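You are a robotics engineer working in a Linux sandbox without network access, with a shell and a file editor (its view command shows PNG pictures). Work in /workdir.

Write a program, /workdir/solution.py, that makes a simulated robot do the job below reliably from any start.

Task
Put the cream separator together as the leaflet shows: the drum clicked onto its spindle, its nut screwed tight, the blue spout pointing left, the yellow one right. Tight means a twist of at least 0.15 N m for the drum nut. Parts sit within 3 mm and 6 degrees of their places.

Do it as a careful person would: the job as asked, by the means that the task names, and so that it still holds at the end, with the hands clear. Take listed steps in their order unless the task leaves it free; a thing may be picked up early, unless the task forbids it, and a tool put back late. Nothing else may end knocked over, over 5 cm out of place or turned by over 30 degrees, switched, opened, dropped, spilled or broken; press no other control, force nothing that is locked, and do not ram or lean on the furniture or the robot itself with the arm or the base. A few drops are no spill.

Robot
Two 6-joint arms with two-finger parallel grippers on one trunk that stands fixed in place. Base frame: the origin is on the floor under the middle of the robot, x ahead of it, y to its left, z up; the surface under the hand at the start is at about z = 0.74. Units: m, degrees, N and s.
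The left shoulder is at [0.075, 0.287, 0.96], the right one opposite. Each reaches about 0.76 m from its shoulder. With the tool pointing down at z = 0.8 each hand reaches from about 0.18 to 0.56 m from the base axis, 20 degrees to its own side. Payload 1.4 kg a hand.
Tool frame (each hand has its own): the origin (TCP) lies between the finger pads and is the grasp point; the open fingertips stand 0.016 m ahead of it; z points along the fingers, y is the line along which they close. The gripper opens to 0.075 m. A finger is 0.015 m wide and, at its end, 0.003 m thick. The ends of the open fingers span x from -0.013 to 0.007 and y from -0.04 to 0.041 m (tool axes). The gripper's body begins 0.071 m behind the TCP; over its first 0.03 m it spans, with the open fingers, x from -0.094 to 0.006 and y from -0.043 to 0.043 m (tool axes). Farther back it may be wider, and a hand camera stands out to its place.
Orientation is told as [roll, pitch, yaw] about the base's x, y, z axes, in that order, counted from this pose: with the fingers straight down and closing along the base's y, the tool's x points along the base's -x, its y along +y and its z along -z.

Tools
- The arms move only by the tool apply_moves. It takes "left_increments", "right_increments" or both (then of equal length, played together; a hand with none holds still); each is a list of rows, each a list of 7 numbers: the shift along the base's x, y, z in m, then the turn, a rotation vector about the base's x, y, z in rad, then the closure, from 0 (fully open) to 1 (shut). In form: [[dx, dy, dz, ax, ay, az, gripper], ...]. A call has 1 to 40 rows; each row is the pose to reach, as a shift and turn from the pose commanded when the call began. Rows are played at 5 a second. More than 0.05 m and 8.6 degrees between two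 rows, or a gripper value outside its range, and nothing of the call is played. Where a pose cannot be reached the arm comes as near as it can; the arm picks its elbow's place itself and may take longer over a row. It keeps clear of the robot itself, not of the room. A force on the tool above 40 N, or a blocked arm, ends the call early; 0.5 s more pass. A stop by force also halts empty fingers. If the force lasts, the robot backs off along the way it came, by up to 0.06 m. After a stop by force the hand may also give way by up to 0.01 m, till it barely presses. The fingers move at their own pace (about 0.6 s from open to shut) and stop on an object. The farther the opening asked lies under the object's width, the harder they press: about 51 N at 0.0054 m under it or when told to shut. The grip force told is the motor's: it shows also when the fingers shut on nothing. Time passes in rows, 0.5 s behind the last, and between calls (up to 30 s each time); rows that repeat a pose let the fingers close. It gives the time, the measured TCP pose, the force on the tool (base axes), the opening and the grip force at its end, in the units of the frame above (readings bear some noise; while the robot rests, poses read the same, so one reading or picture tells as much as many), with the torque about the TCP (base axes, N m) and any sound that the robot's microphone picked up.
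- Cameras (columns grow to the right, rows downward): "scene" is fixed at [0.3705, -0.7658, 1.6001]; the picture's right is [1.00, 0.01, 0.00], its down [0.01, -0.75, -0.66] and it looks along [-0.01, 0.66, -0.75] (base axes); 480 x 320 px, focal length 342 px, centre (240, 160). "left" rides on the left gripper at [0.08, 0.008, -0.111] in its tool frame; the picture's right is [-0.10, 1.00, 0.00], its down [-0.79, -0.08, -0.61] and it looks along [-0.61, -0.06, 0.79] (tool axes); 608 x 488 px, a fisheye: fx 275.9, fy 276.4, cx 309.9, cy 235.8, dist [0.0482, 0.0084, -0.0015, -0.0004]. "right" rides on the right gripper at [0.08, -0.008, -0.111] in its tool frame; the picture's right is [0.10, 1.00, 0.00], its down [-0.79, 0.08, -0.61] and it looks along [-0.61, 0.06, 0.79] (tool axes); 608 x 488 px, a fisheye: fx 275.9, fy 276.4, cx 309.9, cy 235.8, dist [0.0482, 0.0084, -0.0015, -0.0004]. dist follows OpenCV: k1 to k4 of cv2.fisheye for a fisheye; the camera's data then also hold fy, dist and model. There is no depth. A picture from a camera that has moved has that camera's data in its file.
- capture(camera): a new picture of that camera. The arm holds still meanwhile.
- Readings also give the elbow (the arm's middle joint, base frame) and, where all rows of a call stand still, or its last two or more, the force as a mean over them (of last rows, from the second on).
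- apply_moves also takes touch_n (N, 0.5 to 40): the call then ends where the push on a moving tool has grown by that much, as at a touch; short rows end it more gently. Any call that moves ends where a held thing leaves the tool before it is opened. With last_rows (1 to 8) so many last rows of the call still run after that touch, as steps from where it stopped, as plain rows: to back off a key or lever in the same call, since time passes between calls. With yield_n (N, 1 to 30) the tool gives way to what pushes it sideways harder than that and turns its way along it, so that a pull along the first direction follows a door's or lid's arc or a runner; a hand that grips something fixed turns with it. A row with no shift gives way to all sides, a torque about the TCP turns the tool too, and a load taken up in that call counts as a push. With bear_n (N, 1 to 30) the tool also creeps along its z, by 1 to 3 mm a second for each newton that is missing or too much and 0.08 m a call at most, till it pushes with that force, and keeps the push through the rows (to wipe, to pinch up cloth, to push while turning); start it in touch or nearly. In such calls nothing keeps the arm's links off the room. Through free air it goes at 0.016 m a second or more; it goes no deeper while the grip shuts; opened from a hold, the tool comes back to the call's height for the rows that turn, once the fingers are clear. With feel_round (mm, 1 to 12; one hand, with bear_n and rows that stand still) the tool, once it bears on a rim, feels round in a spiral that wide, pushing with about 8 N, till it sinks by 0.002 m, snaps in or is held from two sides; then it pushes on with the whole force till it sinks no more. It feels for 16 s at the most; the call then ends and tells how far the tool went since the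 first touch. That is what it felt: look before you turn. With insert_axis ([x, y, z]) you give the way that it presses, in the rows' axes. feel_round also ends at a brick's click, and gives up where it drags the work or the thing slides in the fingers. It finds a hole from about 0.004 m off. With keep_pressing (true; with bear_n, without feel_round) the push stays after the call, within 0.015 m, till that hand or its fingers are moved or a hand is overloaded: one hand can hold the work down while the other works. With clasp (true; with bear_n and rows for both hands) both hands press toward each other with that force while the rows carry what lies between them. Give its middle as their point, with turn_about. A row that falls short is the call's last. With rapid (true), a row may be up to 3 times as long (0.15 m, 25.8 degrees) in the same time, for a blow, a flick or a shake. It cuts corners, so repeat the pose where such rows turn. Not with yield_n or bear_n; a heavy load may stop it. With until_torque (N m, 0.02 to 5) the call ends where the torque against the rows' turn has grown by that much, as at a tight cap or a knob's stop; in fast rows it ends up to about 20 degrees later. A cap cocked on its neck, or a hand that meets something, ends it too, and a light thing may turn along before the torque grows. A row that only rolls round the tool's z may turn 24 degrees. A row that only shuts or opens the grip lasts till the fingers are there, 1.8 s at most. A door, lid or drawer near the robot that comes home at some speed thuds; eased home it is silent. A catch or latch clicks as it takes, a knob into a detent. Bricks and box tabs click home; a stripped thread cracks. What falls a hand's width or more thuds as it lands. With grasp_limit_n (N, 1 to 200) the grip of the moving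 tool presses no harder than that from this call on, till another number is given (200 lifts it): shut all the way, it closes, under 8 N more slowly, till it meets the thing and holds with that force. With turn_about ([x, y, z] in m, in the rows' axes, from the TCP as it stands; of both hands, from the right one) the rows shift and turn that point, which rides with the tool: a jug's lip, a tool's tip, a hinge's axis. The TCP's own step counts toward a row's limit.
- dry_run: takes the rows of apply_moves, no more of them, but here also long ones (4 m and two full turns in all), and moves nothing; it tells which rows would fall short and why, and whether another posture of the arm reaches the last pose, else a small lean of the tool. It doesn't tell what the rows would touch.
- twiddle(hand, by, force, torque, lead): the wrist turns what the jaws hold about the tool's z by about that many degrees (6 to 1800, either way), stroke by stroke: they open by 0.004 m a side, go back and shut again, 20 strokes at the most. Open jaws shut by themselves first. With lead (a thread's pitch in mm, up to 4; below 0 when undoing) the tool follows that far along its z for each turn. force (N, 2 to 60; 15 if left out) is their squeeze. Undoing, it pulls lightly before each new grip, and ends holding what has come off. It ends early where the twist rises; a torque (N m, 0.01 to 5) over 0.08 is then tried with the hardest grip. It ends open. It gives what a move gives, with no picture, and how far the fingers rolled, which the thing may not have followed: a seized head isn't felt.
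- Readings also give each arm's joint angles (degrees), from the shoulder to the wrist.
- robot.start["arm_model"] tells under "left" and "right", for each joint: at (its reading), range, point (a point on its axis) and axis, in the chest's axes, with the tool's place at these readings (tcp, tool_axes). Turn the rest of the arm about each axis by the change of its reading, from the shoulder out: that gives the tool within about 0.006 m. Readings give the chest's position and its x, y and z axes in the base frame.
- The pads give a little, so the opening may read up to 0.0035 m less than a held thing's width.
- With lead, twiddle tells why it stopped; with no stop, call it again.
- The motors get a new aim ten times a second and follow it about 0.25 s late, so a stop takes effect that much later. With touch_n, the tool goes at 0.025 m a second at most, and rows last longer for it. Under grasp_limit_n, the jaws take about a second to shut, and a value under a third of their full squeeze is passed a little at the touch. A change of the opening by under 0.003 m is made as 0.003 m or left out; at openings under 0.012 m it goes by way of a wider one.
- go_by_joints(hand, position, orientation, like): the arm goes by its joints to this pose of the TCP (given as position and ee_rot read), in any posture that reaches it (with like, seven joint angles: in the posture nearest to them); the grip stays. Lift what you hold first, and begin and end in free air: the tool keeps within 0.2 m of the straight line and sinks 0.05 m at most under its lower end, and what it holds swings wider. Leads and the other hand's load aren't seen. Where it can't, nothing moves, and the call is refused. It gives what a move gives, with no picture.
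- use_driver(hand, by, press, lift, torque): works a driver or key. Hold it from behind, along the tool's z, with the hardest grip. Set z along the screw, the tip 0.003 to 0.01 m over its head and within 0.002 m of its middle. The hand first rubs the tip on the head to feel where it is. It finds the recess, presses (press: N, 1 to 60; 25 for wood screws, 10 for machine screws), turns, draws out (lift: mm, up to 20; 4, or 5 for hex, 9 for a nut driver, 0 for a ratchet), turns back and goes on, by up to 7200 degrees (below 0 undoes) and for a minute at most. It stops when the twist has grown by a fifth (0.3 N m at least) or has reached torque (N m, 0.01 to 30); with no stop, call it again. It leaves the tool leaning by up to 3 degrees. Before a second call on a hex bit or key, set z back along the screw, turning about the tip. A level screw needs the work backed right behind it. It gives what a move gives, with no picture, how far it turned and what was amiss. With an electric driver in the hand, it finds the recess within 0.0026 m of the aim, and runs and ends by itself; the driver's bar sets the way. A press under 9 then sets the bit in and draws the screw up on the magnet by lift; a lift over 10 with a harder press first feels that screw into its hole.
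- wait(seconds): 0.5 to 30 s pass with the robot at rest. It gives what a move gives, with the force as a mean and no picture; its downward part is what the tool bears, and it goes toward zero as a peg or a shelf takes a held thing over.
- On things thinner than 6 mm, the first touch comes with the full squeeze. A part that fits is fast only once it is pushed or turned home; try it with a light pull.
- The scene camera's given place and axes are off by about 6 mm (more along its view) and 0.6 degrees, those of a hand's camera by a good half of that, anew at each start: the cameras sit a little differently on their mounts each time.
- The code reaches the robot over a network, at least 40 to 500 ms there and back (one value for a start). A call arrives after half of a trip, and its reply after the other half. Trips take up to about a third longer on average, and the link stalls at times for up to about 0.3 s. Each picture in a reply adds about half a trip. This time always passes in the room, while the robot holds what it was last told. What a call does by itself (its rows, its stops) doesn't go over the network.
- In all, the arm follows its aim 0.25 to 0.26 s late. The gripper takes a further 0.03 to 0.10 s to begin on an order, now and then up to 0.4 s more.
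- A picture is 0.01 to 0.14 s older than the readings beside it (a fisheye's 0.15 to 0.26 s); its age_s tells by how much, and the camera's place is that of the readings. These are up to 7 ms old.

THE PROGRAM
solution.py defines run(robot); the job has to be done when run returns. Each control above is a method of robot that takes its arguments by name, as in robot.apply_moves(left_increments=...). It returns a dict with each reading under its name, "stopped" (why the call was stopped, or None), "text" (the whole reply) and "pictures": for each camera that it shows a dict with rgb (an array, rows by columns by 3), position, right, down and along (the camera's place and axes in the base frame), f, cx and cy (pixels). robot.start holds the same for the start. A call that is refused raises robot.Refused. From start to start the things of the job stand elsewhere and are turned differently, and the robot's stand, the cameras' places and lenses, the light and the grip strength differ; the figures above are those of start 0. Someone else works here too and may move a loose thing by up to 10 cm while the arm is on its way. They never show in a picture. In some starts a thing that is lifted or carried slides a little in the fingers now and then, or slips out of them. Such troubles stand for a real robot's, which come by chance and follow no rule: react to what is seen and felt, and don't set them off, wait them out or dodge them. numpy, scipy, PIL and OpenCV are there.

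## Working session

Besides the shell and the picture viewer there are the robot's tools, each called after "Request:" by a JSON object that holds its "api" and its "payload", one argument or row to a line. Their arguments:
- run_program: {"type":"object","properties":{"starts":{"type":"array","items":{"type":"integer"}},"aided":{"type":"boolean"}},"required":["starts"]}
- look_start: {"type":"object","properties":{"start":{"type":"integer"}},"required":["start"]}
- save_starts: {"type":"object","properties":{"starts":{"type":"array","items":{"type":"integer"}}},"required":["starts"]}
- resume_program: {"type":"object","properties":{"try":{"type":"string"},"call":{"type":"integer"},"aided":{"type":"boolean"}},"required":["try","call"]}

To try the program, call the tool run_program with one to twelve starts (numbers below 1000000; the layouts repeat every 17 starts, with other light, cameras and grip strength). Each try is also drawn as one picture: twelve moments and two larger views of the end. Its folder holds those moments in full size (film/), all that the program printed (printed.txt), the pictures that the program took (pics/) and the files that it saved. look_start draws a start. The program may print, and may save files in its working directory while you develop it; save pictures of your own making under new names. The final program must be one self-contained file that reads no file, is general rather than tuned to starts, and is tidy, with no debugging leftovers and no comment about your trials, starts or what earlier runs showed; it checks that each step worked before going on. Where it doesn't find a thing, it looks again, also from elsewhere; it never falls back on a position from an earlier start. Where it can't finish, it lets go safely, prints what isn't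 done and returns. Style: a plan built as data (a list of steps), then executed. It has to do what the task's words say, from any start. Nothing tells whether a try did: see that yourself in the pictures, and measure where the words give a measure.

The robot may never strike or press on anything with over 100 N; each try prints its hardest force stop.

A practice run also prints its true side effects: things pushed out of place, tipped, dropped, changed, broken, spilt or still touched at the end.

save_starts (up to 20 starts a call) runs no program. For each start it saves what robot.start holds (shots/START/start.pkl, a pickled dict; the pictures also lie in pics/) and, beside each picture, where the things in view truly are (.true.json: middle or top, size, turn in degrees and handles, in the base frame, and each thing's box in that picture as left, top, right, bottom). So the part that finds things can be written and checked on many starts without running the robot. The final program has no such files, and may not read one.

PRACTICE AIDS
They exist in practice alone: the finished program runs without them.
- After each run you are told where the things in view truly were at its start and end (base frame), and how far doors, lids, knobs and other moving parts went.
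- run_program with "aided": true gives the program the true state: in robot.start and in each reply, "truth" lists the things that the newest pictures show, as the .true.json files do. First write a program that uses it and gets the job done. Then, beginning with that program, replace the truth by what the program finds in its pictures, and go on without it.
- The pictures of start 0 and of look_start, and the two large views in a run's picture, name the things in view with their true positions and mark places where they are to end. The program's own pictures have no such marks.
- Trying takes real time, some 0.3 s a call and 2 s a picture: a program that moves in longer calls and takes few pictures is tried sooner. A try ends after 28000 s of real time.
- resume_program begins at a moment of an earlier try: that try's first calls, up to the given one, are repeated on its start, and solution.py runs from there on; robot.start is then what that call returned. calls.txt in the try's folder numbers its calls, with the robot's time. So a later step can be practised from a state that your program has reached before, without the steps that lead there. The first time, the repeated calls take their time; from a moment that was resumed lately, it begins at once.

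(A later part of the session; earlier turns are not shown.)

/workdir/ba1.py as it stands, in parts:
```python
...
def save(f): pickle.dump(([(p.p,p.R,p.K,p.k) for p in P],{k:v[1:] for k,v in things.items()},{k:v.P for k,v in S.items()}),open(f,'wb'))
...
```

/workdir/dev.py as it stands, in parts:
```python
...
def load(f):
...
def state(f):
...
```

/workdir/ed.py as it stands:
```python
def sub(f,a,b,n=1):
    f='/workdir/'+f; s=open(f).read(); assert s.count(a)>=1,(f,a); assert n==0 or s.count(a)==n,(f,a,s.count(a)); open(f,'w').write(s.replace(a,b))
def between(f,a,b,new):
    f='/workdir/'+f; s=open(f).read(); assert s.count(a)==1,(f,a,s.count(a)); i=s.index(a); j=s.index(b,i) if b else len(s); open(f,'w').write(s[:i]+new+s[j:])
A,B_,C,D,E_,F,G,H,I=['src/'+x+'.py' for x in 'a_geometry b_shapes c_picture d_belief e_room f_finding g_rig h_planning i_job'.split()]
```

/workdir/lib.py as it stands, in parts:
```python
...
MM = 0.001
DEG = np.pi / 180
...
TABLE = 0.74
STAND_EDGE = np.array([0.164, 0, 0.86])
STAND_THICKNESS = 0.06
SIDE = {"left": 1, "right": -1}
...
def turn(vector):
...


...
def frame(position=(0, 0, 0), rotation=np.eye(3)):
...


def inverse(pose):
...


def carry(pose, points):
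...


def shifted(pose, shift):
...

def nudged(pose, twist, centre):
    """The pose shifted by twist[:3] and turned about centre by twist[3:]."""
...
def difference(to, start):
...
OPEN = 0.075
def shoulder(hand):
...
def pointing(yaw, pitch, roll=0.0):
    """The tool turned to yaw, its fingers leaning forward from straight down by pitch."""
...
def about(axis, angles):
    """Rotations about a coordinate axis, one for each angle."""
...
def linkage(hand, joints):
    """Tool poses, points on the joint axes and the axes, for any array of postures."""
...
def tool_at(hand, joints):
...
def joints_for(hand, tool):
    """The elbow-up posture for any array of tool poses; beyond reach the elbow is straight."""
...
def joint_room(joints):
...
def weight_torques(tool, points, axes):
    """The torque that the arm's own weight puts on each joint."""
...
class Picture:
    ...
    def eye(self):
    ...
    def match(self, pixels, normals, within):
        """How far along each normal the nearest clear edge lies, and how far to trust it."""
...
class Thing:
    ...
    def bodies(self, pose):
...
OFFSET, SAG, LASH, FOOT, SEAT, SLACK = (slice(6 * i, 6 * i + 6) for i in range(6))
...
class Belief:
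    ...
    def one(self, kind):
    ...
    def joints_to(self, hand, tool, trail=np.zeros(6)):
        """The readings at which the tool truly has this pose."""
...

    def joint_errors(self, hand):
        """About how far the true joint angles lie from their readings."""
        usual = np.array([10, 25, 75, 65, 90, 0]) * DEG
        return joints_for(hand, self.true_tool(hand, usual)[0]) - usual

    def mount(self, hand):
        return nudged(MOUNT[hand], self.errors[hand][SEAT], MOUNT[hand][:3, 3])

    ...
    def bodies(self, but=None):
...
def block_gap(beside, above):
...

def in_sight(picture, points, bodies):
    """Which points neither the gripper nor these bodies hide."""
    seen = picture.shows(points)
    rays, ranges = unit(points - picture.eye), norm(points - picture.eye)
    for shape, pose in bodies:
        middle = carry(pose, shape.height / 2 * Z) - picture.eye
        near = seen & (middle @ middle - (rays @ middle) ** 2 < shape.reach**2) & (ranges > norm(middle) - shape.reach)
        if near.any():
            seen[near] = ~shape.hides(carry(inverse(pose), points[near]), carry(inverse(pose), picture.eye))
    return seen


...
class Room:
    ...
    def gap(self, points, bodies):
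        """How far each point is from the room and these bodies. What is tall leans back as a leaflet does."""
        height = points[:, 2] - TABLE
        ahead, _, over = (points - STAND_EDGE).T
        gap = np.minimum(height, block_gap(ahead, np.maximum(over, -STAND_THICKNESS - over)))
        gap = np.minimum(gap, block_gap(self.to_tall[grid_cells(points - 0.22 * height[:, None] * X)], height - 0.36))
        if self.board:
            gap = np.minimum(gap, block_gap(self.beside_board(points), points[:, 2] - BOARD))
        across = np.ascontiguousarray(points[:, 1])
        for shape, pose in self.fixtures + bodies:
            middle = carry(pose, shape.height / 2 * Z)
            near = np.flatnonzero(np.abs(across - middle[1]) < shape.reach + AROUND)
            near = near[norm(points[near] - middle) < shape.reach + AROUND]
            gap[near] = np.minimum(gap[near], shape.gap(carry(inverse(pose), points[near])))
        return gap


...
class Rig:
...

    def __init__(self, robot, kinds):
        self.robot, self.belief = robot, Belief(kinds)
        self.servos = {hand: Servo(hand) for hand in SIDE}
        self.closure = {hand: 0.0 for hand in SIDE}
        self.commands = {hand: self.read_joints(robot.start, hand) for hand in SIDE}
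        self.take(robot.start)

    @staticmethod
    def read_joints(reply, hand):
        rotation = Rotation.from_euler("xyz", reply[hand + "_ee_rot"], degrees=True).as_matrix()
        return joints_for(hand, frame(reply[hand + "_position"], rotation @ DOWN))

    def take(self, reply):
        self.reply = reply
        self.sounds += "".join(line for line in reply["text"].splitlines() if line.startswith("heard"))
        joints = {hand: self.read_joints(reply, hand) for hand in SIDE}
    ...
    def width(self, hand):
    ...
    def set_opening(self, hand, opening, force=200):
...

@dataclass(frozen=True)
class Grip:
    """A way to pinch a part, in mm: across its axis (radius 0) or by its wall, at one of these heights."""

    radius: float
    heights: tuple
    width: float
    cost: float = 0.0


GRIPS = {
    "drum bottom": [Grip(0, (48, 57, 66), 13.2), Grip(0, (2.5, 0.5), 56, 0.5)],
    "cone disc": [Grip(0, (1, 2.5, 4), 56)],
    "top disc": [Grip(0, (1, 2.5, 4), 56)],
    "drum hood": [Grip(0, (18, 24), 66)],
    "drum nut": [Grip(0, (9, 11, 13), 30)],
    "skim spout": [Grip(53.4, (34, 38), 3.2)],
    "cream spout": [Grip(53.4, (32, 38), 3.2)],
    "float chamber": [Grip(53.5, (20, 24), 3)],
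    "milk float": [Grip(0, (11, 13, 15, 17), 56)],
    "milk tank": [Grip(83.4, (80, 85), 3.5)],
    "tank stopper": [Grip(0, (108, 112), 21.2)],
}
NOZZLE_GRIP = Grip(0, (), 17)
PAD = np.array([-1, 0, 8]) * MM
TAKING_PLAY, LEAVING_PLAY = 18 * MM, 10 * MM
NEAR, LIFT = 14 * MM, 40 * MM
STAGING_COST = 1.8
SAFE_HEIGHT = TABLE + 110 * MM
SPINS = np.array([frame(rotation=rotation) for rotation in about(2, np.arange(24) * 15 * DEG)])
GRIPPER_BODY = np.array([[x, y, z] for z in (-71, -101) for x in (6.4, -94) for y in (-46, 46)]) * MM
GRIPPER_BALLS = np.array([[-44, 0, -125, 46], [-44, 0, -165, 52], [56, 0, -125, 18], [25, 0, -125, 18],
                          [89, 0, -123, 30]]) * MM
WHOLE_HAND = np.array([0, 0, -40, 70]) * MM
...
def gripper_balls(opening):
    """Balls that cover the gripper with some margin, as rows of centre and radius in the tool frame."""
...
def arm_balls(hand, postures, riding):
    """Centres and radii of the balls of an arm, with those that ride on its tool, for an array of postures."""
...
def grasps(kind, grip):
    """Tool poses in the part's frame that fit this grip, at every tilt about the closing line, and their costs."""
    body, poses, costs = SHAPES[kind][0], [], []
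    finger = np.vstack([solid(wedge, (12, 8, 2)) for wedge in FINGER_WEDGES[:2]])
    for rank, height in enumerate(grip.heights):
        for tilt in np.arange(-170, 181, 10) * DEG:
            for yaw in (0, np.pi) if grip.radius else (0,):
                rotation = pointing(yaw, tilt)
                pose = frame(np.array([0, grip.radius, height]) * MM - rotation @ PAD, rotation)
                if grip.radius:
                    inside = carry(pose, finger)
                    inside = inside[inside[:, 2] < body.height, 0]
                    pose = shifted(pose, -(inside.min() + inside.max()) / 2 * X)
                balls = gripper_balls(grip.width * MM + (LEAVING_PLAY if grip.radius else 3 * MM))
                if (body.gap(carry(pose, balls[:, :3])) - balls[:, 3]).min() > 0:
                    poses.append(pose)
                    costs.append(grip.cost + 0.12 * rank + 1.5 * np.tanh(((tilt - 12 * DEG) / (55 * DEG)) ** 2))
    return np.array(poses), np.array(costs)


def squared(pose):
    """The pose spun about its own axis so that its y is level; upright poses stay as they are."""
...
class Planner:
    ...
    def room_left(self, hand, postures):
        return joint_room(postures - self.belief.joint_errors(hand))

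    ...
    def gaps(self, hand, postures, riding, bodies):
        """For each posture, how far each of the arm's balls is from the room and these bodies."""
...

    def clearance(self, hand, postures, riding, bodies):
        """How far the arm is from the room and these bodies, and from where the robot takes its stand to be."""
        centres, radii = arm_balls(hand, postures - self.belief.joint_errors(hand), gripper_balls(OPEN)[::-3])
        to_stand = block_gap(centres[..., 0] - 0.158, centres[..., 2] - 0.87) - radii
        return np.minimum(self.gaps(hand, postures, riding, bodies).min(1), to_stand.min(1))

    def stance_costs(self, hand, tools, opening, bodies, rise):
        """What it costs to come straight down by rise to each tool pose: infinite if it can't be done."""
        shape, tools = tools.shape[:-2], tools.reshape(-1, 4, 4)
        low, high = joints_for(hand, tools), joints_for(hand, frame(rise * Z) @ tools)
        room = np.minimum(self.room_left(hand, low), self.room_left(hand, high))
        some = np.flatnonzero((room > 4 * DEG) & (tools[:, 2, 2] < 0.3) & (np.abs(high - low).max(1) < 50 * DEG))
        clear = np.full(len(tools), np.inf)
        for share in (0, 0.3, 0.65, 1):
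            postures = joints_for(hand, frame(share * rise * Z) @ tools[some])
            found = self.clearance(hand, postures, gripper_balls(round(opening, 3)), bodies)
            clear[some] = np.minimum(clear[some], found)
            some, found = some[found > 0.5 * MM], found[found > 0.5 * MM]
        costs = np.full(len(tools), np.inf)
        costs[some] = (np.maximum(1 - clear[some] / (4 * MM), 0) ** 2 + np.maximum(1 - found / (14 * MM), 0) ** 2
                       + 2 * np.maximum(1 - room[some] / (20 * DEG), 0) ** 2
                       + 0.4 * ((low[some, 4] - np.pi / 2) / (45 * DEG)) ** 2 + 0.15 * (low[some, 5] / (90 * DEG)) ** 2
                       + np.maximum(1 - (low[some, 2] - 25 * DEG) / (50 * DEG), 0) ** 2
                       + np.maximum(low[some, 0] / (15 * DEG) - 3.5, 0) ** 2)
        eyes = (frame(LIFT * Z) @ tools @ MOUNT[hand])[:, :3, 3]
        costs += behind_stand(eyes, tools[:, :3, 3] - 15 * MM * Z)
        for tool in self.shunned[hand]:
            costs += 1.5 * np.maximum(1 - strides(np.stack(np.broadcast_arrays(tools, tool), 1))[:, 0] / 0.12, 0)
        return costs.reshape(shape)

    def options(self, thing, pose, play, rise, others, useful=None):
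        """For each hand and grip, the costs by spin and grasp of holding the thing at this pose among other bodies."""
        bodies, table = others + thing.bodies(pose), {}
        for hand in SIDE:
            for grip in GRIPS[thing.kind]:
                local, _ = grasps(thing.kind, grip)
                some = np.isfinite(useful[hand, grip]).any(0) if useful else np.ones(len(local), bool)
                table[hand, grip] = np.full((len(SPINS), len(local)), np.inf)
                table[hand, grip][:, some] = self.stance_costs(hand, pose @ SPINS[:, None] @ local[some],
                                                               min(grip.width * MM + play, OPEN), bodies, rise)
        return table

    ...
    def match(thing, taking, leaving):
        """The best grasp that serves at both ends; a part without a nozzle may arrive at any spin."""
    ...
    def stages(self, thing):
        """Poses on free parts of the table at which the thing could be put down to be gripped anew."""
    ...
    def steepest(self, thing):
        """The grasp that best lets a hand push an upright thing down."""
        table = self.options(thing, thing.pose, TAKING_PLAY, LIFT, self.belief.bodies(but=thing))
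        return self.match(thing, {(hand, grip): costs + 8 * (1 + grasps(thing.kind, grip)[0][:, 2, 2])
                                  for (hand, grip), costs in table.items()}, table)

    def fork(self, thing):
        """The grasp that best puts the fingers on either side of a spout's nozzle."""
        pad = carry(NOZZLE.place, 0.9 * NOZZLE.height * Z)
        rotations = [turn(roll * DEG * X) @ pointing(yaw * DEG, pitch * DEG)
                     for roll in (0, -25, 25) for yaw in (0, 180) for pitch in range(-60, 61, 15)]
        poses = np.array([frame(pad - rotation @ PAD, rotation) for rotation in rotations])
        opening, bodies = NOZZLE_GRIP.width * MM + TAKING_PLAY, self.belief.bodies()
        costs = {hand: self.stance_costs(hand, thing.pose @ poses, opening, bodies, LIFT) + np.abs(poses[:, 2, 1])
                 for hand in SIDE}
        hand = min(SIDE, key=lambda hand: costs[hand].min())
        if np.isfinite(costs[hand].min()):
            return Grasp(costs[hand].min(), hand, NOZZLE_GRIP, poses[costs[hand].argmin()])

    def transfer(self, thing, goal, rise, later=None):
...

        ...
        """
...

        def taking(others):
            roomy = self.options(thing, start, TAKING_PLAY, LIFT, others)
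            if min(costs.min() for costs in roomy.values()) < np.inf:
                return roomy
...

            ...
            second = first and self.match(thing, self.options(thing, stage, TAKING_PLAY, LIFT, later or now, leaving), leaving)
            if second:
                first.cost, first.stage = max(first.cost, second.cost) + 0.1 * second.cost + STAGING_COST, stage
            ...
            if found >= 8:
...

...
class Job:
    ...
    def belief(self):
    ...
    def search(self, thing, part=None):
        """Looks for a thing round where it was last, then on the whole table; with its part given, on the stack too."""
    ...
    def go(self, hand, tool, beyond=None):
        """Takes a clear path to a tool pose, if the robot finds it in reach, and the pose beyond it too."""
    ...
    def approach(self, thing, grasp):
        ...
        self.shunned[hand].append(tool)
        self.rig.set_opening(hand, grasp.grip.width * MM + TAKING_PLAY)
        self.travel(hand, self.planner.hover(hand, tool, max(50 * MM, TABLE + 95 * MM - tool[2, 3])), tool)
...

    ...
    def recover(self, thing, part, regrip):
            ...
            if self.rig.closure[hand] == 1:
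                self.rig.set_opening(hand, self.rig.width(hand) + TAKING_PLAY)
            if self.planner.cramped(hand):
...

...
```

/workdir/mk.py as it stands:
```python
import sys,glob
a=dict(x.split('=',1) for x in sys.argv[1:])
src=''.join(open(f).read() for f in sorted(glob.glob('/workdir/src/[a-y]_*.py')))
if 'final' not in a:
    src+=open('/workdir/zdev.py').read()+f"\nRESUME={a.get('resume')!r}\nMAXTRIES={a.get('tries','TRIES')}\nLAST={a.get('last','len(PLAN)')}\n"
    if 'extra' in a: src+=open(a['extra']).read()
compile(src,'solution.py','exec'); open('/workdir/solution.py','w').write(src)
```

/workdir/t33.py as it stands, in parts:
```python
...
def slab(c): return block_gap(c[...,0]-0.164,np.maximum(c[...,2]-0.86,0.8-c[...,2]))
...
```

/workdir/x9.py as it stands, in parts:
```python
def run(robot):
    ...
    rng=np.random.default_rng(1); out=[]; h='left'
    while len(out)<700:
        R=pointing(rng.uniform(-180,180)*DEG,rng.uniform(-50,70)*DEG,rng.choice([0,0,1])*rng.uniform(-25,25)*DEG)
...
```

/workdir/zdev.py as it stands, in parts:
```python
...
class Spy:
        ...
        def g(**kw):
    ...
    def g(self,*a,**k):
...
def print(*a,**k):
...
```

```bash
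cd /workdir; cat > t34.py <<'E'
from t33 import *
from scipy.optimize import least_squares
Tb,Db,Tn,Qb,Qn=[],[],[],[],[]
for P,c,t in O:
    m=re.match(r'left hand would fall short: row ([\d, .a-z]+?) \(row (\d+): (.*?); short by ([\d.]+) m and ([\d.]+)',t)
    if 'every row' in t: Qn.append(P[-1])
    elif 'body' in m[3] and int(m[2])>10: Qb.append(P[int(m[2])-1]); Db.append((float(m[4]),float(m[5])))
Qb,Qn,Db=map(np.array,(Qb,Qn,Db)); print(np.percentile(Db,[0,10,50,90,100],axis=0).T*[[1000],[1]])
Tb,Tn=tool_at('left',Qb),tool_at('left',Qn)
def gap(T,S): return (slab(S[:,:3]@T[:,:3,:3].transpose(0,2,1)+T[:,None,:3,3])-S[:,3]).min(1)
ok=(Db[:,0]<0.012)&(Db[:,1]<1)
def res(x):
    S=x.reshape(-1,4)*MM; S=np.vstack([S,S*[1,-1,1,1]])
    return np.r_[gap(Tb[ok],S)+Db[ok,0],np.minimum(gap(Tn,S)+0.005,0)]*1000
if __name__=='__main__':
  rng=np.random.default_rng(0)
  for K in (2,3,4,6):
    best=None
    for k in range(12):
        x=np.c_[rng.uniform(-60,0,K),rng.uniform(0,30,K),np.linspace(0,-130,K)+rng.normal(0,10,K),rng.uniform(15,40,K)]
        r=least_squares(res,x.ravel(),loss='cauchy',f_scale=2)
        if not best or r.cost<best.cost: best=r
    e=res(best.x); print(K,round(best.cost),np.percentile(e[:ok.sum()],[1,10,50,80,90,99]),e[ok.sum():].min()); print(best.x.reshape(-1,4).round())
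  np.save('sph.npy',best.x)
  i=np.argsort(-e[:ok.sum()])[:45]; np.set_printoptions(precision=0); print(np.c_[e[i],Qb[ok][i]/DEG,Tb[ok][i,:3,3]*1000])
E
python3 t34.py
```

```text
670 401
[[ 3.  3.  6.  8. 10.]
 [ 0.  0.  0.  0.  0.]]
2 2151 [-15.98  -5.13   1.67  20.17  26.54  70.51] -27.624503904042637
[[ -23.    8.  -60.   59.]
 [  85.   15. -122.   12.]]
3 1556 [-15.59  -4.41   0.66   7.08  14.79  54.67] -27.66765555095707
[[  -9.   22.  -14.   32.]
 [ -75.   38.  -66.   28.]
 [  85.   15. -122.   12.]]
4 1203 [-13.05  -4.31   0.21   2.46   4.9   52.39] -26.909776581599033
[[  -1.   31.    8.   13.]
 [ -19.  -22.  -52.   44.]
 [  86.   14. -122.   12.]
 [ -80.   45.  -62.   20.]]
6 1044 [-14.82  -2.75   0.1    1.63   4.03  52.42] -26.61289891357999
[[  -1.   31.    8.   13.]
 [  -4.   44.  -56.   20.]
 [ -34.  -19.  -58.   45.]
 [ -12.   25.  -29.   30.]
 [ -81.   45.  -63.   21.]
 [  86.  -15. -122.   12.]]
[[ 125.  101.  -10.  121.   71.  122.  -86.  144.   68.  998.]
 [  55.   17.  -20.  138.   77.  114.   -9.  150.  350.  941.]
 [  54.   35.  -33.  149.   58.  105. -111.  238.  277.  905.]
 [  53.   11.  -38.  140.   71.   98.   49.  168.  270.  930.]
 [  52.  -71.  -24.  137.   73.   84.   43.  138.  382.  929.]
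 [  52.   41.  -17.  137.   75.  103.  -38.  168.  289.  928.]
 [  52.   68.   53.  104.   41.  137.  -67.  316.   59.  775.]
 [  51.  -43.  -30.  137.   66.   92.   15.  158.  382.  930.]
 [  50.   23.  -19.  135.   74.   89.    6.  148.  254.  928.]
 [  47.  -31.  -37.  141.   70.   95.   39.  156.  342.  924.]
 [  43.    9.  -21.  143.   71.  106.  -50.  158.  364.  917.]
 [  43.   59.   43.  133.   21.  137.  -68.  300.  189.  767.]
 [  42.   42.  -32.  143.   70.   98.  -79.  190.  272.  919.]
 [  42.  -24.  -32.  149.   60.   80.  108.  228.  298.  897.]
 [  40.   73.   75.   57.   75.  130.  -51.  302.  -33.  762.]
 [  38.   97.    7.  118.   68.  108.  -66.  122.   74.  918.]
 [  37.   62.   43.  127.   26.  133.  -87.  306.  145.  762.]
 [  35.    9.  -30.  148.   65.  111.  -83.  192.  379.  914.]
 [  34.   67.   43.  119.   27.  129.  -75.  302.   87.  766.]
 [  33.  -50.  -33.  145.   68.   56.  -92.  184.  357.  907.]
 [  33.  -12.   -2.  134.   75.  104.    1.  134.  355.  915.]
 [  30.   57.   32.  147.   -2.  124.  -98.  300.  162.  754.]
 [  27.   -9.  -36.  156.   40.   80.  -25.  212.  315.  864.]
 [  23.   20.  -33.  149.   66.  129.   95.  192.  328.  895.]
 [  22.    2.  -24.  145.   73.   54. -113.  170.  231.  896.]
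 [  19.  -35.  -28.  146.   69.   57. -102.  190.  327.  895.]
 [  18.   37.  -23.  151.   32.   87.   -8.  212.  184.  859.]
 [  18.   36.  -25.  143.   69.  112.   65.  158.  260.  898.]
 [  16.   73.   66.   70.   68.  119.  -46.  270.  -11.  755.]
 [  12.   74.   39.  116.  -25.  146.   35.  306. -113.  823.]
 [  10.   23.  -33.  148.   59.   80.  -60.  180.  259.  885.]
 [   9.   33.   42.  118.   46.   52.   52.  182.   64.  794.]
 [   9.   61.   35.  118.   44.  144.  107.  294.   98.  786.]
 [   8.    9.   38.  130.   52.  107.  -20.  186.  344.  792.]
 [   7.   64.   42.   91.   35.   68.  -60.  230. -114.  792.]
 [   6.   49.   22.  122.   59.  125.   96.  252.  170.  824.]
 [   5.    4.  -35.  150.   62.   75.  -91.  192.  289.  884.]
 [   4.   59.   38.  112.   50.  137.  103.  290.  101.  776.]
 [   4.  -33.   16.  150.   15.   90.   26.  216.  376.  752.]
 [   4.  -20.   14.  147.   27.  130.  102.  222.  438.  776.]
 [   4.   67.   15.  131.  -25.  115.   22.  290.  -92.  887.]
 [   4.   75.   44.   94.   41.  121.  -92.  290.  -68.  813.]
 [   4.   46.    8.  138.   31.   77.  -77.  234.  127.  804.]
 [   3.   65.   42.  103.   47.  139.  105.  300.   21.  779.]
 [   3.   73.   41.  103.   33.  117.  -96.  290.  -47.  796.]]
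```

```bash
cd /workdir; cat > t35.py <<'E'
from t34 import *
x=np.load('sph.npy'); e=res(x); n=ok.sum(); np.set_printoptions(precision=0)
S=x.reshape(-1,4)*MM; S=np.vstack([S,S*[1,-1,1,1]])
T=np.vstack([Tb[ok],Tn]); Q=np.vstack([Qb[ok],Qn]); C=S[:,:3]@T[:,:3,:3].transpose(0,2,1)+T[:,None,:3,3]; k=(slab(C)-S[:,3]).argmin(1)
i=np.argsort(e)[:22]; print(np.c_[e[i],i>=n,k[i]%6,Q[i]/DEG,T[i,:3,3]*1000,C[i,k[i]]*1000])
E
python3 t35.py; sed -i 's/    rng=np.random.default_rng(1); out=\[\]; h=.left./    rig.set_opening("left",0.015); rng=np.random.default_rng(1); out=[]; h="left"/; s/while len(out)<700/while len(out)<150/' x9.py; python3 mk.py extra=x9.py
```

```text
670 401
[[ 3.  3.  6.  8. 10.]
 [ 0.  0.  0.  0.  0.]]
[[ -27.    1.    4.  -62.   25.  126.   39.   85.   29.  200.  482.  789.  153.  572.  835.]
 [ -24.    1.    1.  -59.   23.  130.   34.   87.   27.  198.  475.  779.  155.  488.  834.]
 [ -24.    1.    1.  -38.   13.  154.   -1.  125.   45.  186.  489.  761.  155.  458.  818.]
 [ -24.    1.    1.  -55.   30.  119.   51.   91.   -3.  176.  472.  798.  156.  517.  850.]
 [ -24.    1.    1.  -56.   38.  116.   48.   91.   -3.  176.  482.  770.  156.  527.  820.]
 [ -23.    1.    1.  -58.   19.  137.   21.   92.   29.  200.  492.  769.  156.  495.  825.]
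 [ -23.    1.    4.  -67.   42.  105.   66.   69.   31.  224.  478.  820.  157.  568.  820.]
 [ -23.    1.    1.  -58.   30.  127.   33.   86.   18.  196.  470.  756.  157.  495.  810.]
 [ -21.    1.    3.  -45.   23.  130.   49.   91.   -1.  170.  414.  806.  168.  448.  829.]
 [ -21.    1.    1.  -44.   39.  124.   47.   97.   -5.  158.  429.  765.  159.  480.  814.]
 [ -20.    0.    0.  -40.   19.  126.   57.  100.  -23.  162.  443.  841.  152.  473.  833.]
 [ -20.    1.    4.  -62.   23.  136.   28.   66.   75.  264.  454.  791.  160.  488.  813.]
 [ -19.    1.    1.  -55.   15.  133.   29.   90.    2.  196.  492.  797.  160.  517.  853.]
 [ -19.    1.    4.  -65.   38.  113.   47.   79.   30.  212.  499.  774.  157.  591.  803.]
 [ -18.    0.    4.  -45.   24.  133.   34.  106.   60.  200.  453.  763.  164.  516.  848.]
 [ -18.    1.    3.  -47.   42.  116.   54.  100.  -15.  156.  460.  776.  166.  494.  793.]
 [ -18.    0.    5.   64.   34.  117.    7.   91.    4.  228.  -47.  751.  154.   54.  833.]
 [ -18.    1.    0.  -51.  -21.  149.   42.   84.  -30.  158.  428.  858.  150.  458.  850.]
 [ -18.    1.    4.  -62.   28.  131.   24.   75.   79.  260.  500.  762.  158.  522.  802.]
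 [ -17.    1.    5.  -48.    9.  144.   41.   44. -110.  250.  378.  813.  154.  490.  832.]
 [ -15.    0.    5.   52.   24.  140.   -9.   78.    0.  226.   30.  751.  155.  139.  824.]
 [ -15.    1.    4.  -56.   24.  139.   23.   73.   69.  252.  429.  764.  159.  481.  799.]]
```

Request:
{"api": "run_program", "payload": {
  "starts": [10],
  "aided": true
}}

```text
start 10: the program ran to its end; ended at 47 s after 155 calls; force stops 0; side effects: none; picture: runs/043_start10/film.png
truly, at the start (base frame, m): cone disc middle [0.197, -0.203, 0.771], turned -84.0 degrees; cone disc middle [0.206, -0.291, 0.771], turned -84.0 degrees; cone disc middle [0.215, -0.378, 0.771], turned -84.0 degrees; cone disc middle [0.285, -0.194, 0.771], turned -84.0 degrees; cone disc middle [0.293, -0.282, 0.771], turned -84.0 degrees; cone disc middle [0.302, -0.369, 0.771], turned -84.0 degrees; top disc middle [0.372, -0.185, 0.777], turned -84.0 degrees; drum hood middle [0.246, 0.12, 0.769], turned 123.0 degrees; skim spout middle [0.249, 0.314, 0.765], turned 96.0 degrees; cream spout middle [0.428, 0.271, 0.765], turned 71.0 degrees; float chamber middle [0.289, 0.505, 0.758], turned 92.0 degrees; milk float middle [0.558, 0.021, 0.748], turned 4.0 degrees; milk tank middle [0.648, 0.28, 0.79], turned 58.0 degrees; tank stopper middle [0.39, -0.36, 0.813], turned -84.0 degrees; drum bottom middle [0.241, 0.003, 0.762], turned 105.0 degrees; drum nut middle [0.544, -0.043, 0.746], turned -175.0 degrees
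truly, at the end (base frame, m): cone disc middle [0.197, -0.203, 0.771], turned -84.0 degrees; cone disc middle [0.206, -0.291, 0.771], turned -84.0 degrees; cone disc middle [0.215, -0.378, 0.771], turned -84.0 degrees; cone disc middle [0.285, -0.194, 0.771], turned -84.0 degrees; cone disc middle [0.293, -0.282, 0.771], turned -84.0 degrees; cone disc middle [0.302, -0.369, 0.771], turned -84.0 degrees; top disc middle [0.372, -0.185, 0.777], turned -84.0 degrees; drum hood middle [0.246, 0.12, 0.769], turned 123.0 degrees; skim spout middle [0.249, 0.314, 0.765], turned 96.0 degrees; cream spout middle [0.428, 0.271, 0.765], turned 71.0 degrees; float chamber middle [0.289, 0.505, 0.758], turned 92.0 degrees; milk float middle [0.558, 0.021, 0.748], turned 4.0 degrees; milk tank middle [0.648, 0.28, 0.79], turned 58.0 degrees; tank stopper middle [0.39, -0.36, 0.813], turned -84.0 degrees; drum bottom middle [0.241, 0.003, 0.762], turned 105.0 degrees; drum nut middle [0.544, -0.043, 0.746], turned -175.0 degrees
```

```bash
cd /workdir; python3 - <<'E'
import pickle,glob,re
O=pickle.load(open(glob.glob('runs/042_*/probe.pkl')[0],'rb')); N=pickle.load(open(glob.glob('runs/043_*/probe.pkl')[0],'rb'))
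f=lambda t:(m:=re.search(r'\(row (\d+): the arm would',t)) and int(m[1])
print([(f(a[2]),f(b[2])) for a,b in zip(O,N) if f(a[2]) or f(b[2])])
E
```

```text
[(27, 28), (25, 25), (26, 28), (25, None), (26, 26), (27, 27), (26, None), (25, None), (28, 28), (25, 28), (26, 27), (26, 29), (26, None), (28, 27), (29, None), (28, 28), (25, 28), (26, None), (27, None), (25, None), (25, None), (21, 28), (28, 28), (27, 27), (25, 28), (25, 28), (26, 26), (26, 25), (25, 29), (11, 17), (26, None), (29, 29), (26, None), (25, 29), (29, 29), (16, 23), (28, 28), (25, None), (25, 28), (25, 27), (28, 28), (26, 28), (28, 28), (24, 29), (29, 29), (27, 27), (27, None), (27, 27), (26, 29), (25, 29), (28, 28), (25, 29), (27, 27), (25, None), (25, 26), (26, None), (25, 29), (25, 29), (25, 28), (25, 27), (25, 29), (25, None), (26, 28), (25, 28), (29, 29), (28, 28), (26, 28), (24, None), (26, 29), (26, 29), (26, None), (None, 28), (26, None), (25, None), (28, 28), (25, None), (10, 10), (25, 28), (26, None), (25, None), (25, 27), (25, 25)]
```

```bash
cd /workdir; cat > t36.py <<'E'
from dev import *
import re
def slab(c): return block_gap(c[...,0]-0.164,np.maximum(c[...,2]-0.86,0.8-c[...,2]))
rows=[]
for f,w in (('042',0.075),('043',0.015)):
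  B=gripper_balls(w).copy(); B[-1]=np.array([84,0,-122,20])*MM
  for P,c,t in pickle.load(open(f'runs/{f}_start10/probe.pkl','rb')):
    m=re.match(r'left hand would fall short: row ([\d, .a-z]+?) \(row (\d+): (.*?); short by ([\d.]+) m and ([\d.]+)',t)
    if m and 'body' in m[3] and int(m[2])>10:
        q=P[int(m[2])-1]; c,r=arm_balls('left',q[None],B); g=(slab(c)-r)[0]; j=g.argmin()
        if c[0,j,1]<0.44 and q[1]>-5*DEG: rows.append((g[j]*1000+float(m[4])*1000,*(B[j]*1000 if j<len(B) else (999,0,0,j-len(B))),w*1000,*c[0,j]*1000,*q/DEG))
S=np.array(rows); np.set_printoptions(precision=0)
for name,m in dict(cam=S[:,1]==84,tip=(S[:,4]==0)&(S[:,1]<50),fing=S[:,4]==1,body=(S[:,4]==2),ball=(S[:,4]>40),arm=S[:,1]==999,mount=S[:,4]==18).items():
    for w in (75,15):
        k=m&(S[:,5]==w)
        if k.any(): print(name,w,k.sum(),np.percentile(S[k,0],[0,10,50,90,100]))
print(S[np.argsort(-S[:,0])[:24]])
E
python3 t36.py
```

```text
cam 75 64 [-13.  -9.  -4.   3.   6.]
cam 15 13 [-13.  -7.  -3.   4.   4.]
tip 75 68 [-0.  0.  1.  5. 42.]
tip 15 12 [1. 1. 2. 5. 5.]
fing 75 70 [-1.  0.  2.  6. 11.]
fing 15 6 [0. 0. 1. 4. 5.]
body 75 130 [-7. -4. -2.  2.  7.]
body 15 13 [-14. -13.  -6.  -2.   2.]
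ball 75 11 [-25. -22. -15.  -8.  -7.]
ball 15 3 [-25. -24. -22. -20. -20.]
[[  42.   -6.   40.   15.    0.   75.  132.   37.  897.   97.    7.  118.   68.  108.  -66.]
 [  36.   -6.  -40.   15.    0.   75.  137.  320.  891.  -12.   -2.  134.   75.  104.    1.]
 [  11.  -57.   58.  -44.    1.   75.  167.  419.  853.  -40.    3.  145.   32.   94.   88.]
 [   8.  -66.  -62.  -55.    1.   75.  162. -101.  862.   63.   42.   93.   32.   66.  -61.]
 [   8.    6.   54.  -34.    1.   75.  167.  257.  804.   12.   45.  126.   51.   69.   22.]
 [   8.    6.  -54.  -34.    1.   75.  167.  320.  800.  -26.   54.  122.   56.   92.  -20.]
 [   8.  -66.  -62.  -55.    1.   75.  162.  -14.  860.   58.   30.  113.   29.   72.  -67.]
 [   7.  -57.  -58.  -44.    1.   75.  167.   82.  858.   58.   21.  122.   40.   79. -103.]
 [   7.  -57.  -58.  -44.    1.   75.  167.  194.  856.   35.    3.  145.   34.   80.  -99.]
 [   7.    6.   42.    4.    0.   75.  166.  373.  800.  -10.   45.  120.   63.   93.   -3.]
 [   7.    6.   42.    4.    0.   75.  165.  396.  803.  -11.   33.  129.   53.  100.   -5.]
 [   7.  -94.  -40.  -55.    2.   75.  159.  -12.  860.   66.   32.  105.   43.   92. -100.]
 [   7.    6.   44.   -7.    0.   75.  162.  103.  803.   33.   42.  118.   46.   52.   52.]
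 [   6.    6.  -58.  -44.    1.   75.  163.  338.  801.  -28.   49.  127.   49.  100.  -21.]
 [   6.    6.  -38.   10.    0.   75.  162.  382.  800.  -23.   32.  126.   53.  106.  -24.]
 [   6.    6.   58.  -44.    1.   75.  165.  338.  799.    3.   48.  130.   50.   85.    4.]
 [   6.  -74.  -62.  -55.    2.   75.  162.   49.  861.   53.   24.  122.   30.   68.  -90.]
 [   6.    6.   58.  -44.    1.   75.  162.  227.  800.   27.   48.  124.   48.   73.   35.]
 [   6.    6.  -54.  -34.    1.   75.  165.   82.  803.   39.   43.  117.   53.   74.   23.]
 [   6.   84.    0. -122.   20.   75.  185.  -85.  851.   57.   44.   95.   63.  106.  110.]
 [   6.  -41.  -58.  -44.    1.   75.  162.   55.  856.   55.   22.  123.   37.   78.  -52.]
 [   6.    6.  -45.  -12.    1.   75.  163.  305.  805.    9.   38.  130.   52.  107.  -20.]
 [   6.    6.   58.  -44.    1.   75.  164.  111.  802.   42.   52.  110.   50.   51.   44.]
 [   6.    6.   42.    4.    0.   75.  164.  257.  803.   -6.   41.  126.   56.   66.   24.]]
```

```bash
cd /workdir; python3 - <<'E'
from ed import *
sub(H,'[89, 0, -123, 30]]) * MM','[84, 0, -122, 25]]) * MM')
sub(H,'[[-44, 0, -125, 46], [-44, 0, -165, 52]','[[-44, 0, -125, 44], [-44, 0, -165, 46]')
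between(D,'    def joint_errors(self','    def mount(','''    def read_as(self, hand, postures):
        """About how the joints read when the arm truly has these postures."""
        errors, usual = self.errors[hand], np.array([10, 25, 75, 65, 90, 0]) * DEG
        tools = inverse(nudged(np.eye(4), errors[FOOT], shoulder(hand))) @ tool_at(hand, postures)
        return joints_for(hand, tools) - errors[OFFSET] - errors[SAG] * weight_torques(*linkage(hand, usual))

''')
sub(H,'joint_room(postures - self.belief.joint_errors(hand))','joint_room(self.belief.read_as(hand, postures))')
between(H,'    def clearance(self','    def stance_costs','''    def clearance(self, hand, postures, riding, bodies):
        """How far the arm is from the room and these bodies, and from its stand as the robot itself reckons it."""
        centres, radii = arm_balls(hand, self.belief.read_as(hand, postures), riding)
        to_stand = stand_gap(centres) - radii - 3 * MM
        return np.minimum(self.gaps(hand, postures, riding, bodies).min(1), to_stand.min(1))

''')
sub(E_,'''        ahead, _, over = (points - STAND_EDGE).T
        gap = np.minimum(height, block_gap(ahead, np.maximum(over, -STAND_THICKNESS - over)))
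''','''        gap = np.minimum(height, stand_gap(points))
''')
sub(E_,'def in_sight(','''def stand_gap(points):
    over = points[..., 2] - STAND_EDGE[2]
    return block_gap(points[..., 0] - STAND_EDGE[0], np.maximum(over, -STAND_THICKNESS - over))


def in_sight(''')
E
cat > t37.py <<'E'
from sim import *
job=state('041_start10/state00.pkl'); B=job.belief; P=job.planner; t=B.one('drum bottom'); print(t.pose)
for h in SIDE:
    q=joints_for(h,frame([0.24,0,0.78],pointing(-60*DEG*SIDE[h],0))); print(h,difference(tool_at(h,B.read_as(h,q)),tool_at(h,q))*([1000]*3+[57]*3), (B.read_as(h,q)-B.joints_to(h,tool_at(h,q)))/DEG, B.errors[h][FOOT]*1000)
for play in (TAKING_PLAY,LEAVING_PLAY):
  tab=P.options(t,squared(t.pose),play,LIFT,B.bodies(but=t))
  for (h,g),c in tab.items():
    loc,own=grasps(t.kind,g); print(play,h,g.width,np.isfinite(c).sum())
    for k in np.argsort(c,axis=None)[:3]:
        s,w=np.unravel_index(k,c.shape); T=squared(t.pose)@SPINS[s]@loc[w]
        if np.isfinite(c[s,w]): print('   ',round(c[s,w],1),s,round(np.arctan2(loc[w][2,0],-loc[w][2,2])/-DEG),T[:3,3]*1000,joints_for(h,T)/DEG)
E
python3 t37.py
```

```text
[[ 0.04 -0.65  0.76  0.21]
 [-0.64  0.57  0.52 -0.02]
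 [-0.77 -0.5  -0.39  0.78]
 [ 0.    0.    0.    1.  ]]
left [ -4.44 -21.99   4.39  -3.93  -2.97  -2.17] [-0.    0.03 -0.05 -0.14 -0.01  0.  ] [ 16.59   3.81  -4.13   4.15 -14.91  -4.49]
right [-5.34 20.04  5.09  3.79 -2.68 -0.27] [ 0.01  0.03 -0.05 -0.14 -0.02  0.  ] [ 13.16  -4.29  -2.33 -10.01 -15.08  -5.1 ]
0.018000000000000002 left 13.2 0
0.018000000000000002 left 56 0
0.018000000000000002 right 13.2 0
0.018000000000000002 right 56 0
0.01 left 13.2 0
0.01 left 56 0
0.01 right 13.2 0
0.01 right 56 0
```

View /workdir/shots/10/pics/000_scene.png

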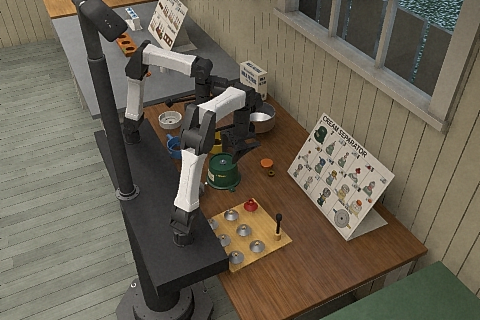

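```bash
cd /workdir; python3 - <<'E'
from ed import *
between(H,'@dataclass(frozen=True)\nclass Grip:','GRIPPER_BODY =','''@dataclass(frozen=True)
class Grip:
    """A way to pinch a part, in mm: across its axis (radius 0), by its wall, or by the two faces of a flange."""

    radius: float
    heights: tuple
    width: float
    opening: float
    cost: float = 0.0
    flange: bool = False


GRIPS = {
    "drum bottom": [Grip(0, (48, 57, 66), 13.2, 30), Grip(0, (2.5, 0.5), 56, 70, 0.5), Grip(21, (8.2,), 16.3, 32, 0.6, True)],
    "cone disc": [Grip(0, (1, 2.5, 4), 56, 72)],
    "top disc": [Grip(0, (1, 2.5, 4), 56, 72)],
    "drum hood": [Grip(0, (18, 24), 66, 75)],
    "drum nut": [Grip(0, (9, 11, 13), 30, 45)],
    "skim spout": [Grip(53.4, (34, 38), 3.2, 21)],
    "cream spout": [Grip(53.4, (32, 38), 3.2, 21)],
    "float chamber": [Grip(53.5, (20, 24), 3, 21)],
    "milk float": [Grip(0, (11, 13, 15, 17), 56, 69)],
    "milk tank": [Grip(83.4, (80, 85), 3.5, 21)],
    "tank stopper": [Grip(0, (108, 112), 21.2, 39)],
}
NOZZLE_GRIP = Grip(0, (), 17, 35)
PAD = np.array([-1, 0, 8]) * MM
PLAY = 10 * MM
NEAR, LIFT = 14 * MM, 40 * MM
STAGING_COST = 1.8
SAFE_HEIGHT = TABLE + 110 * MM
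SPINS = np.array([frame(rotation=rotation) for rotation in about(2, np.arange(36) * 10 * DEG)])
''')
between(H,'''                rotation = pointing(yaw, tilt)''','''                if (body.gap(carry(pose, balls''','''                rotation = turn(-90 * DEG * grip.flange * X) @ pointing(yaw, tilt)
                pose = frame(np.array([0, grip.radius, height]) * MM - rotation @ PAD, rotation)
                if by_wall:
                    inside = carry(pose, finger)
                    inside = inside[inside[:, 2] < body.height, 0]
                    pose = shifted(pose, -(inside.min() + inside.max()) / 2 * X)
''')
sub(H,'''    for rank, height in enumerate(grip.heights):
        for tilt in np.arange(-170, 181, 10) * DEG:''','''    by_wall = grip.radius and not grip.flange
    balls = gripper_balls(grip.width * MM + (PLAY if by_wall else 3 * MM))
    for rank, height in enumerate(grip.heights):
        for tilt in (np.arange(-30, 31, 15) if grip.flange else np.arange(-170, 181, 10)) * DEG:''')
between(H,'    def options(self','    @staticmethod','''    def options(self, thing, pose, others, rise=None, useful=None):
        """For each hand and grip, the costs by spin and grasp of taking the thing at this pose among other bodies.

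        With rise, they are those of bringing it down there by so much and letting go.
        """
        bodies, table = others + thing.bodies(pose), {}
        for hand in SIDE:
            for grip in GRIPS[thing.kind]:
                local, _ = grasps(thing.kind, grip)
                some = np.isfinite(useful[hand, grip]).any(0) if useful else np.ones(len(local), bool)
                opening = min(grip.width * MM + PLAY, OPEN) if rise else grip.opening * MM
                table[hand, grip] = np.full((len(SPINS), len(local)), np.inf)
                table[hand, grip][:, some] = self.stance_costs(hand, pose @ SPINS[:, None] @ local[some], opening, bodies, rise or LIFT)
        return table

''')
sub(H,'self.options(thing, thing.pose, TAKING_PLAY, LIFT, self.belief.bodies(but=thing))','self.options(thing, thing.pose, self.belief.bodies(but=thing))')
sub(H,'''        opening, bodies = NOZZLE_GRIP.width * MM + TAKING_PLAY, self.belief.bodies()''','''        opening, bodies = NOZZLE_GRIP.opening * MM, self.belief.bodies()''')
between(H,'''
        def taking(others):''','''            if second:''','''        here, leaving = self.options(thing, start, now), self.options(thing, goal, later or now, rise)
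        best, found = self.match(thing, self.options(thing, start, later) if later else here, leaving), 0
        for stage in self.stages(thing) if not best or best.cost > STAGING_COST + (1 if later else 2) else ():
            first = self.match(thing, here, self.options(thing, stage, now, LIFT, here))
            second = first and self.match(thing, self.options(thing, stage, later or now, useful=leaving), leaving)
''')
sub(I,'self.rig.set_opening(hand, grasp.grip.width * MM + TAKING_PLAY)','self.rig.set_opening(hand, grasp.grip.opening * MM)')
sub(I,'self.rig.width(hand) + TAKING_PLAY','self.rig.width(hand) + 1.5 * PLAY')
sub(I,'LEAVING_PLAY','PLAY',0)
E
grep -n "_PLAY" src/*; python3 - <<'E'
s=open('/workdir/t37.py').read()
s=s.replace("for play in (TAKING_PLAY,LEAVING_PLAY):","for play in (0,):").replace("P.options(t,squared(t.pose),play,LIFT,B.bodies(but=t))","P.options(t,squared(t.pose),B.bodies(but=t))")
open('/workdir/t37.py','w').write(s)
E
python3 t37.py
```

```text
[[ 0.04 -0.65  0.76  0.21]
 [-0.64  0.57  0.52 -0.02]
 [-0.77 -0.5  -0.39  0.78]
 [ 0.    0.    0.    1.  ]]
left [ -4.44 -21.99   4.39  -3.93  -2.97  -2.17] [-0.    0.03 -0.05 -0.14 -0.01  0.  ] [ 16.59   3.81  -4.13   4.15 -14.91  -4.49]
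right [-5.34 20.04  5.09  3.79 -2.68 -0.27] [ 0.01  0.03 -0.05 -0.14 -0.02  0.  ] [ 13.16  -4.29  -2.33 -10.01 -15.08  -5.1 ]
0 left 13.2 0
0 left 56 0
0 left 16.3 10
    0.4 10 -63 [224.31 -15.47 802.92] [53.05 48.3  83.01 60.51 67.69 -6.78]
    0.4 9 -63 [221.53 -11.25 803.16] [52.25 38.12 98.72 44.53 66.89 -3.46]
    0.4 8 -63 [218.48  -7.25 802.6 ] [ 51.66  29.23 113.06  28.44  66.56   0.2 ]
0 right 13.2 0
0 right 56 0
0 right 16.3 14
    0.5 10 0 [225.31 -17.17 802.6 ] [ 57.44  42.41  90.86  64.45  71.91 -67.91]
    0.6 10 -63 [224.31 -15.47 802.92] [ 45.45  39.34 100.52  61.13  75.9  100.32]
    0.8 9 15 [223.65 -14.69 802.68] [ 55.8   41.13  92.86  62.34  67.74 -68.9 ]
```

```bash
cd /workdir && ls && wc -l src/*.py && cat mk.py && cat ed.py
```

```text
arm.py
ba0.py
ba1.py
ba2.py
ba3.py
ba_a.pkl
ba_b.pkl
ba_c.pkl
ba_d.pkl
cal0.py
cal1.py
cal5.pkl
cams0.pkl
colours.pkl
dev.py
ed.py
ev.py
exp1.py
exp2.py
exp3.py
exp4.py
exp5.py
fing.py
fitk.py
fitshape.py
hdr.py
kin.py
lib.py
map0.pkl
map1.pkl
map2.pkl
map3.pkl
map4.pkl
map5.pkl
map6.pkl
map7.pkl
map8.pkl
mk.py
mont.py
o1.txt
o2.txt
pics
plot.py
rep.py
runs
sh.py
sh2.py
shapes0.py
shots
sim.py
solution.py
sph.npy
src
src_bak1
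src_bak2
start0
sv0.pkl
sv1.pkl
sv2.pkl
sv3.pkl
sv4.pkl
sv5.pkl
sv6.pkl
sv7.pkl
sv8.pkl
t1.py
t10.py
t11.py
t12.py
t13.py
t14.py
t15.py
t16.py
t17.py
t18.py
t19.py
t2.py
t20.py
t21.py
t22.py
t23.py
t24.py
t25.py
t26.py
t27.py
t28.py
t29.py
t3.py
t30.py
t31.py
t32.py
t33.py
t34.py
t35.py
t36.py
t37.py
t4.py
t5.py
t6.py
t7.py
t8.py
t9.py
tri.py
v
vis.py
x1.py
x2.py
x3.py
x4.py
x5.py
x6.py
x7.py
x8.py
x9.py
zdev.py
zoom.py
   192 src/a_geometry.py
   199 src/b_shapes.py
   201 src/c_picture.py
   243 src/d_belief.py
   115 src/e_room.py
   176 src/f_finding.py
   218 src/g_rig.py
   343 src/h_planning.py
   603 src/i_job.py
  2290 total
import sys,glob
a=dict(x.split('=',1) for x in sys.argv[1:])
src=''.join(open(f).read() for f in sorted(glob.glob('/workdir/src/[a-y]_*.py')))
if 'final' not in a:
    src+=open('/workdir/zdev.py').read()+f"\nRESUME={a.get('resume')!r}\nMAXTRIES={a.get('tries','TRIES')}\nLAST={a.get('last','len(PLAN)')}\n"
    if 'extra' in a: src+=open(a['extra']).read()
compile(src,'solution.py','exec'); open('/workdir/solution.py','w').write(src)
def sub(f,a,b,n=1):
    f='/workdir/'+f; s=open(f).read(); assert s.count(a)>=1,(f,a); assert n==0 or s.count(a)==n,(f,a,s.count(a)); open(f,'w').write(s.replace(a,b))
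def between(f,a,b,new):
    f='/workdir/'+f; s=open(f).read(); assert s.count(a)==1,(f,a,s.count(a)); i=s.index(a); j=s.index(b,i) if b else len(s); open(f,'w').write(s[:i]+new+s[j:])
A,B_,C,D,E_,F,G,H,I=['src/'+x+'.py' for x in 'a_geometry b_shapes c_picture d_belief e_room f_finding g_rig h_planning i_job'.split()]
```

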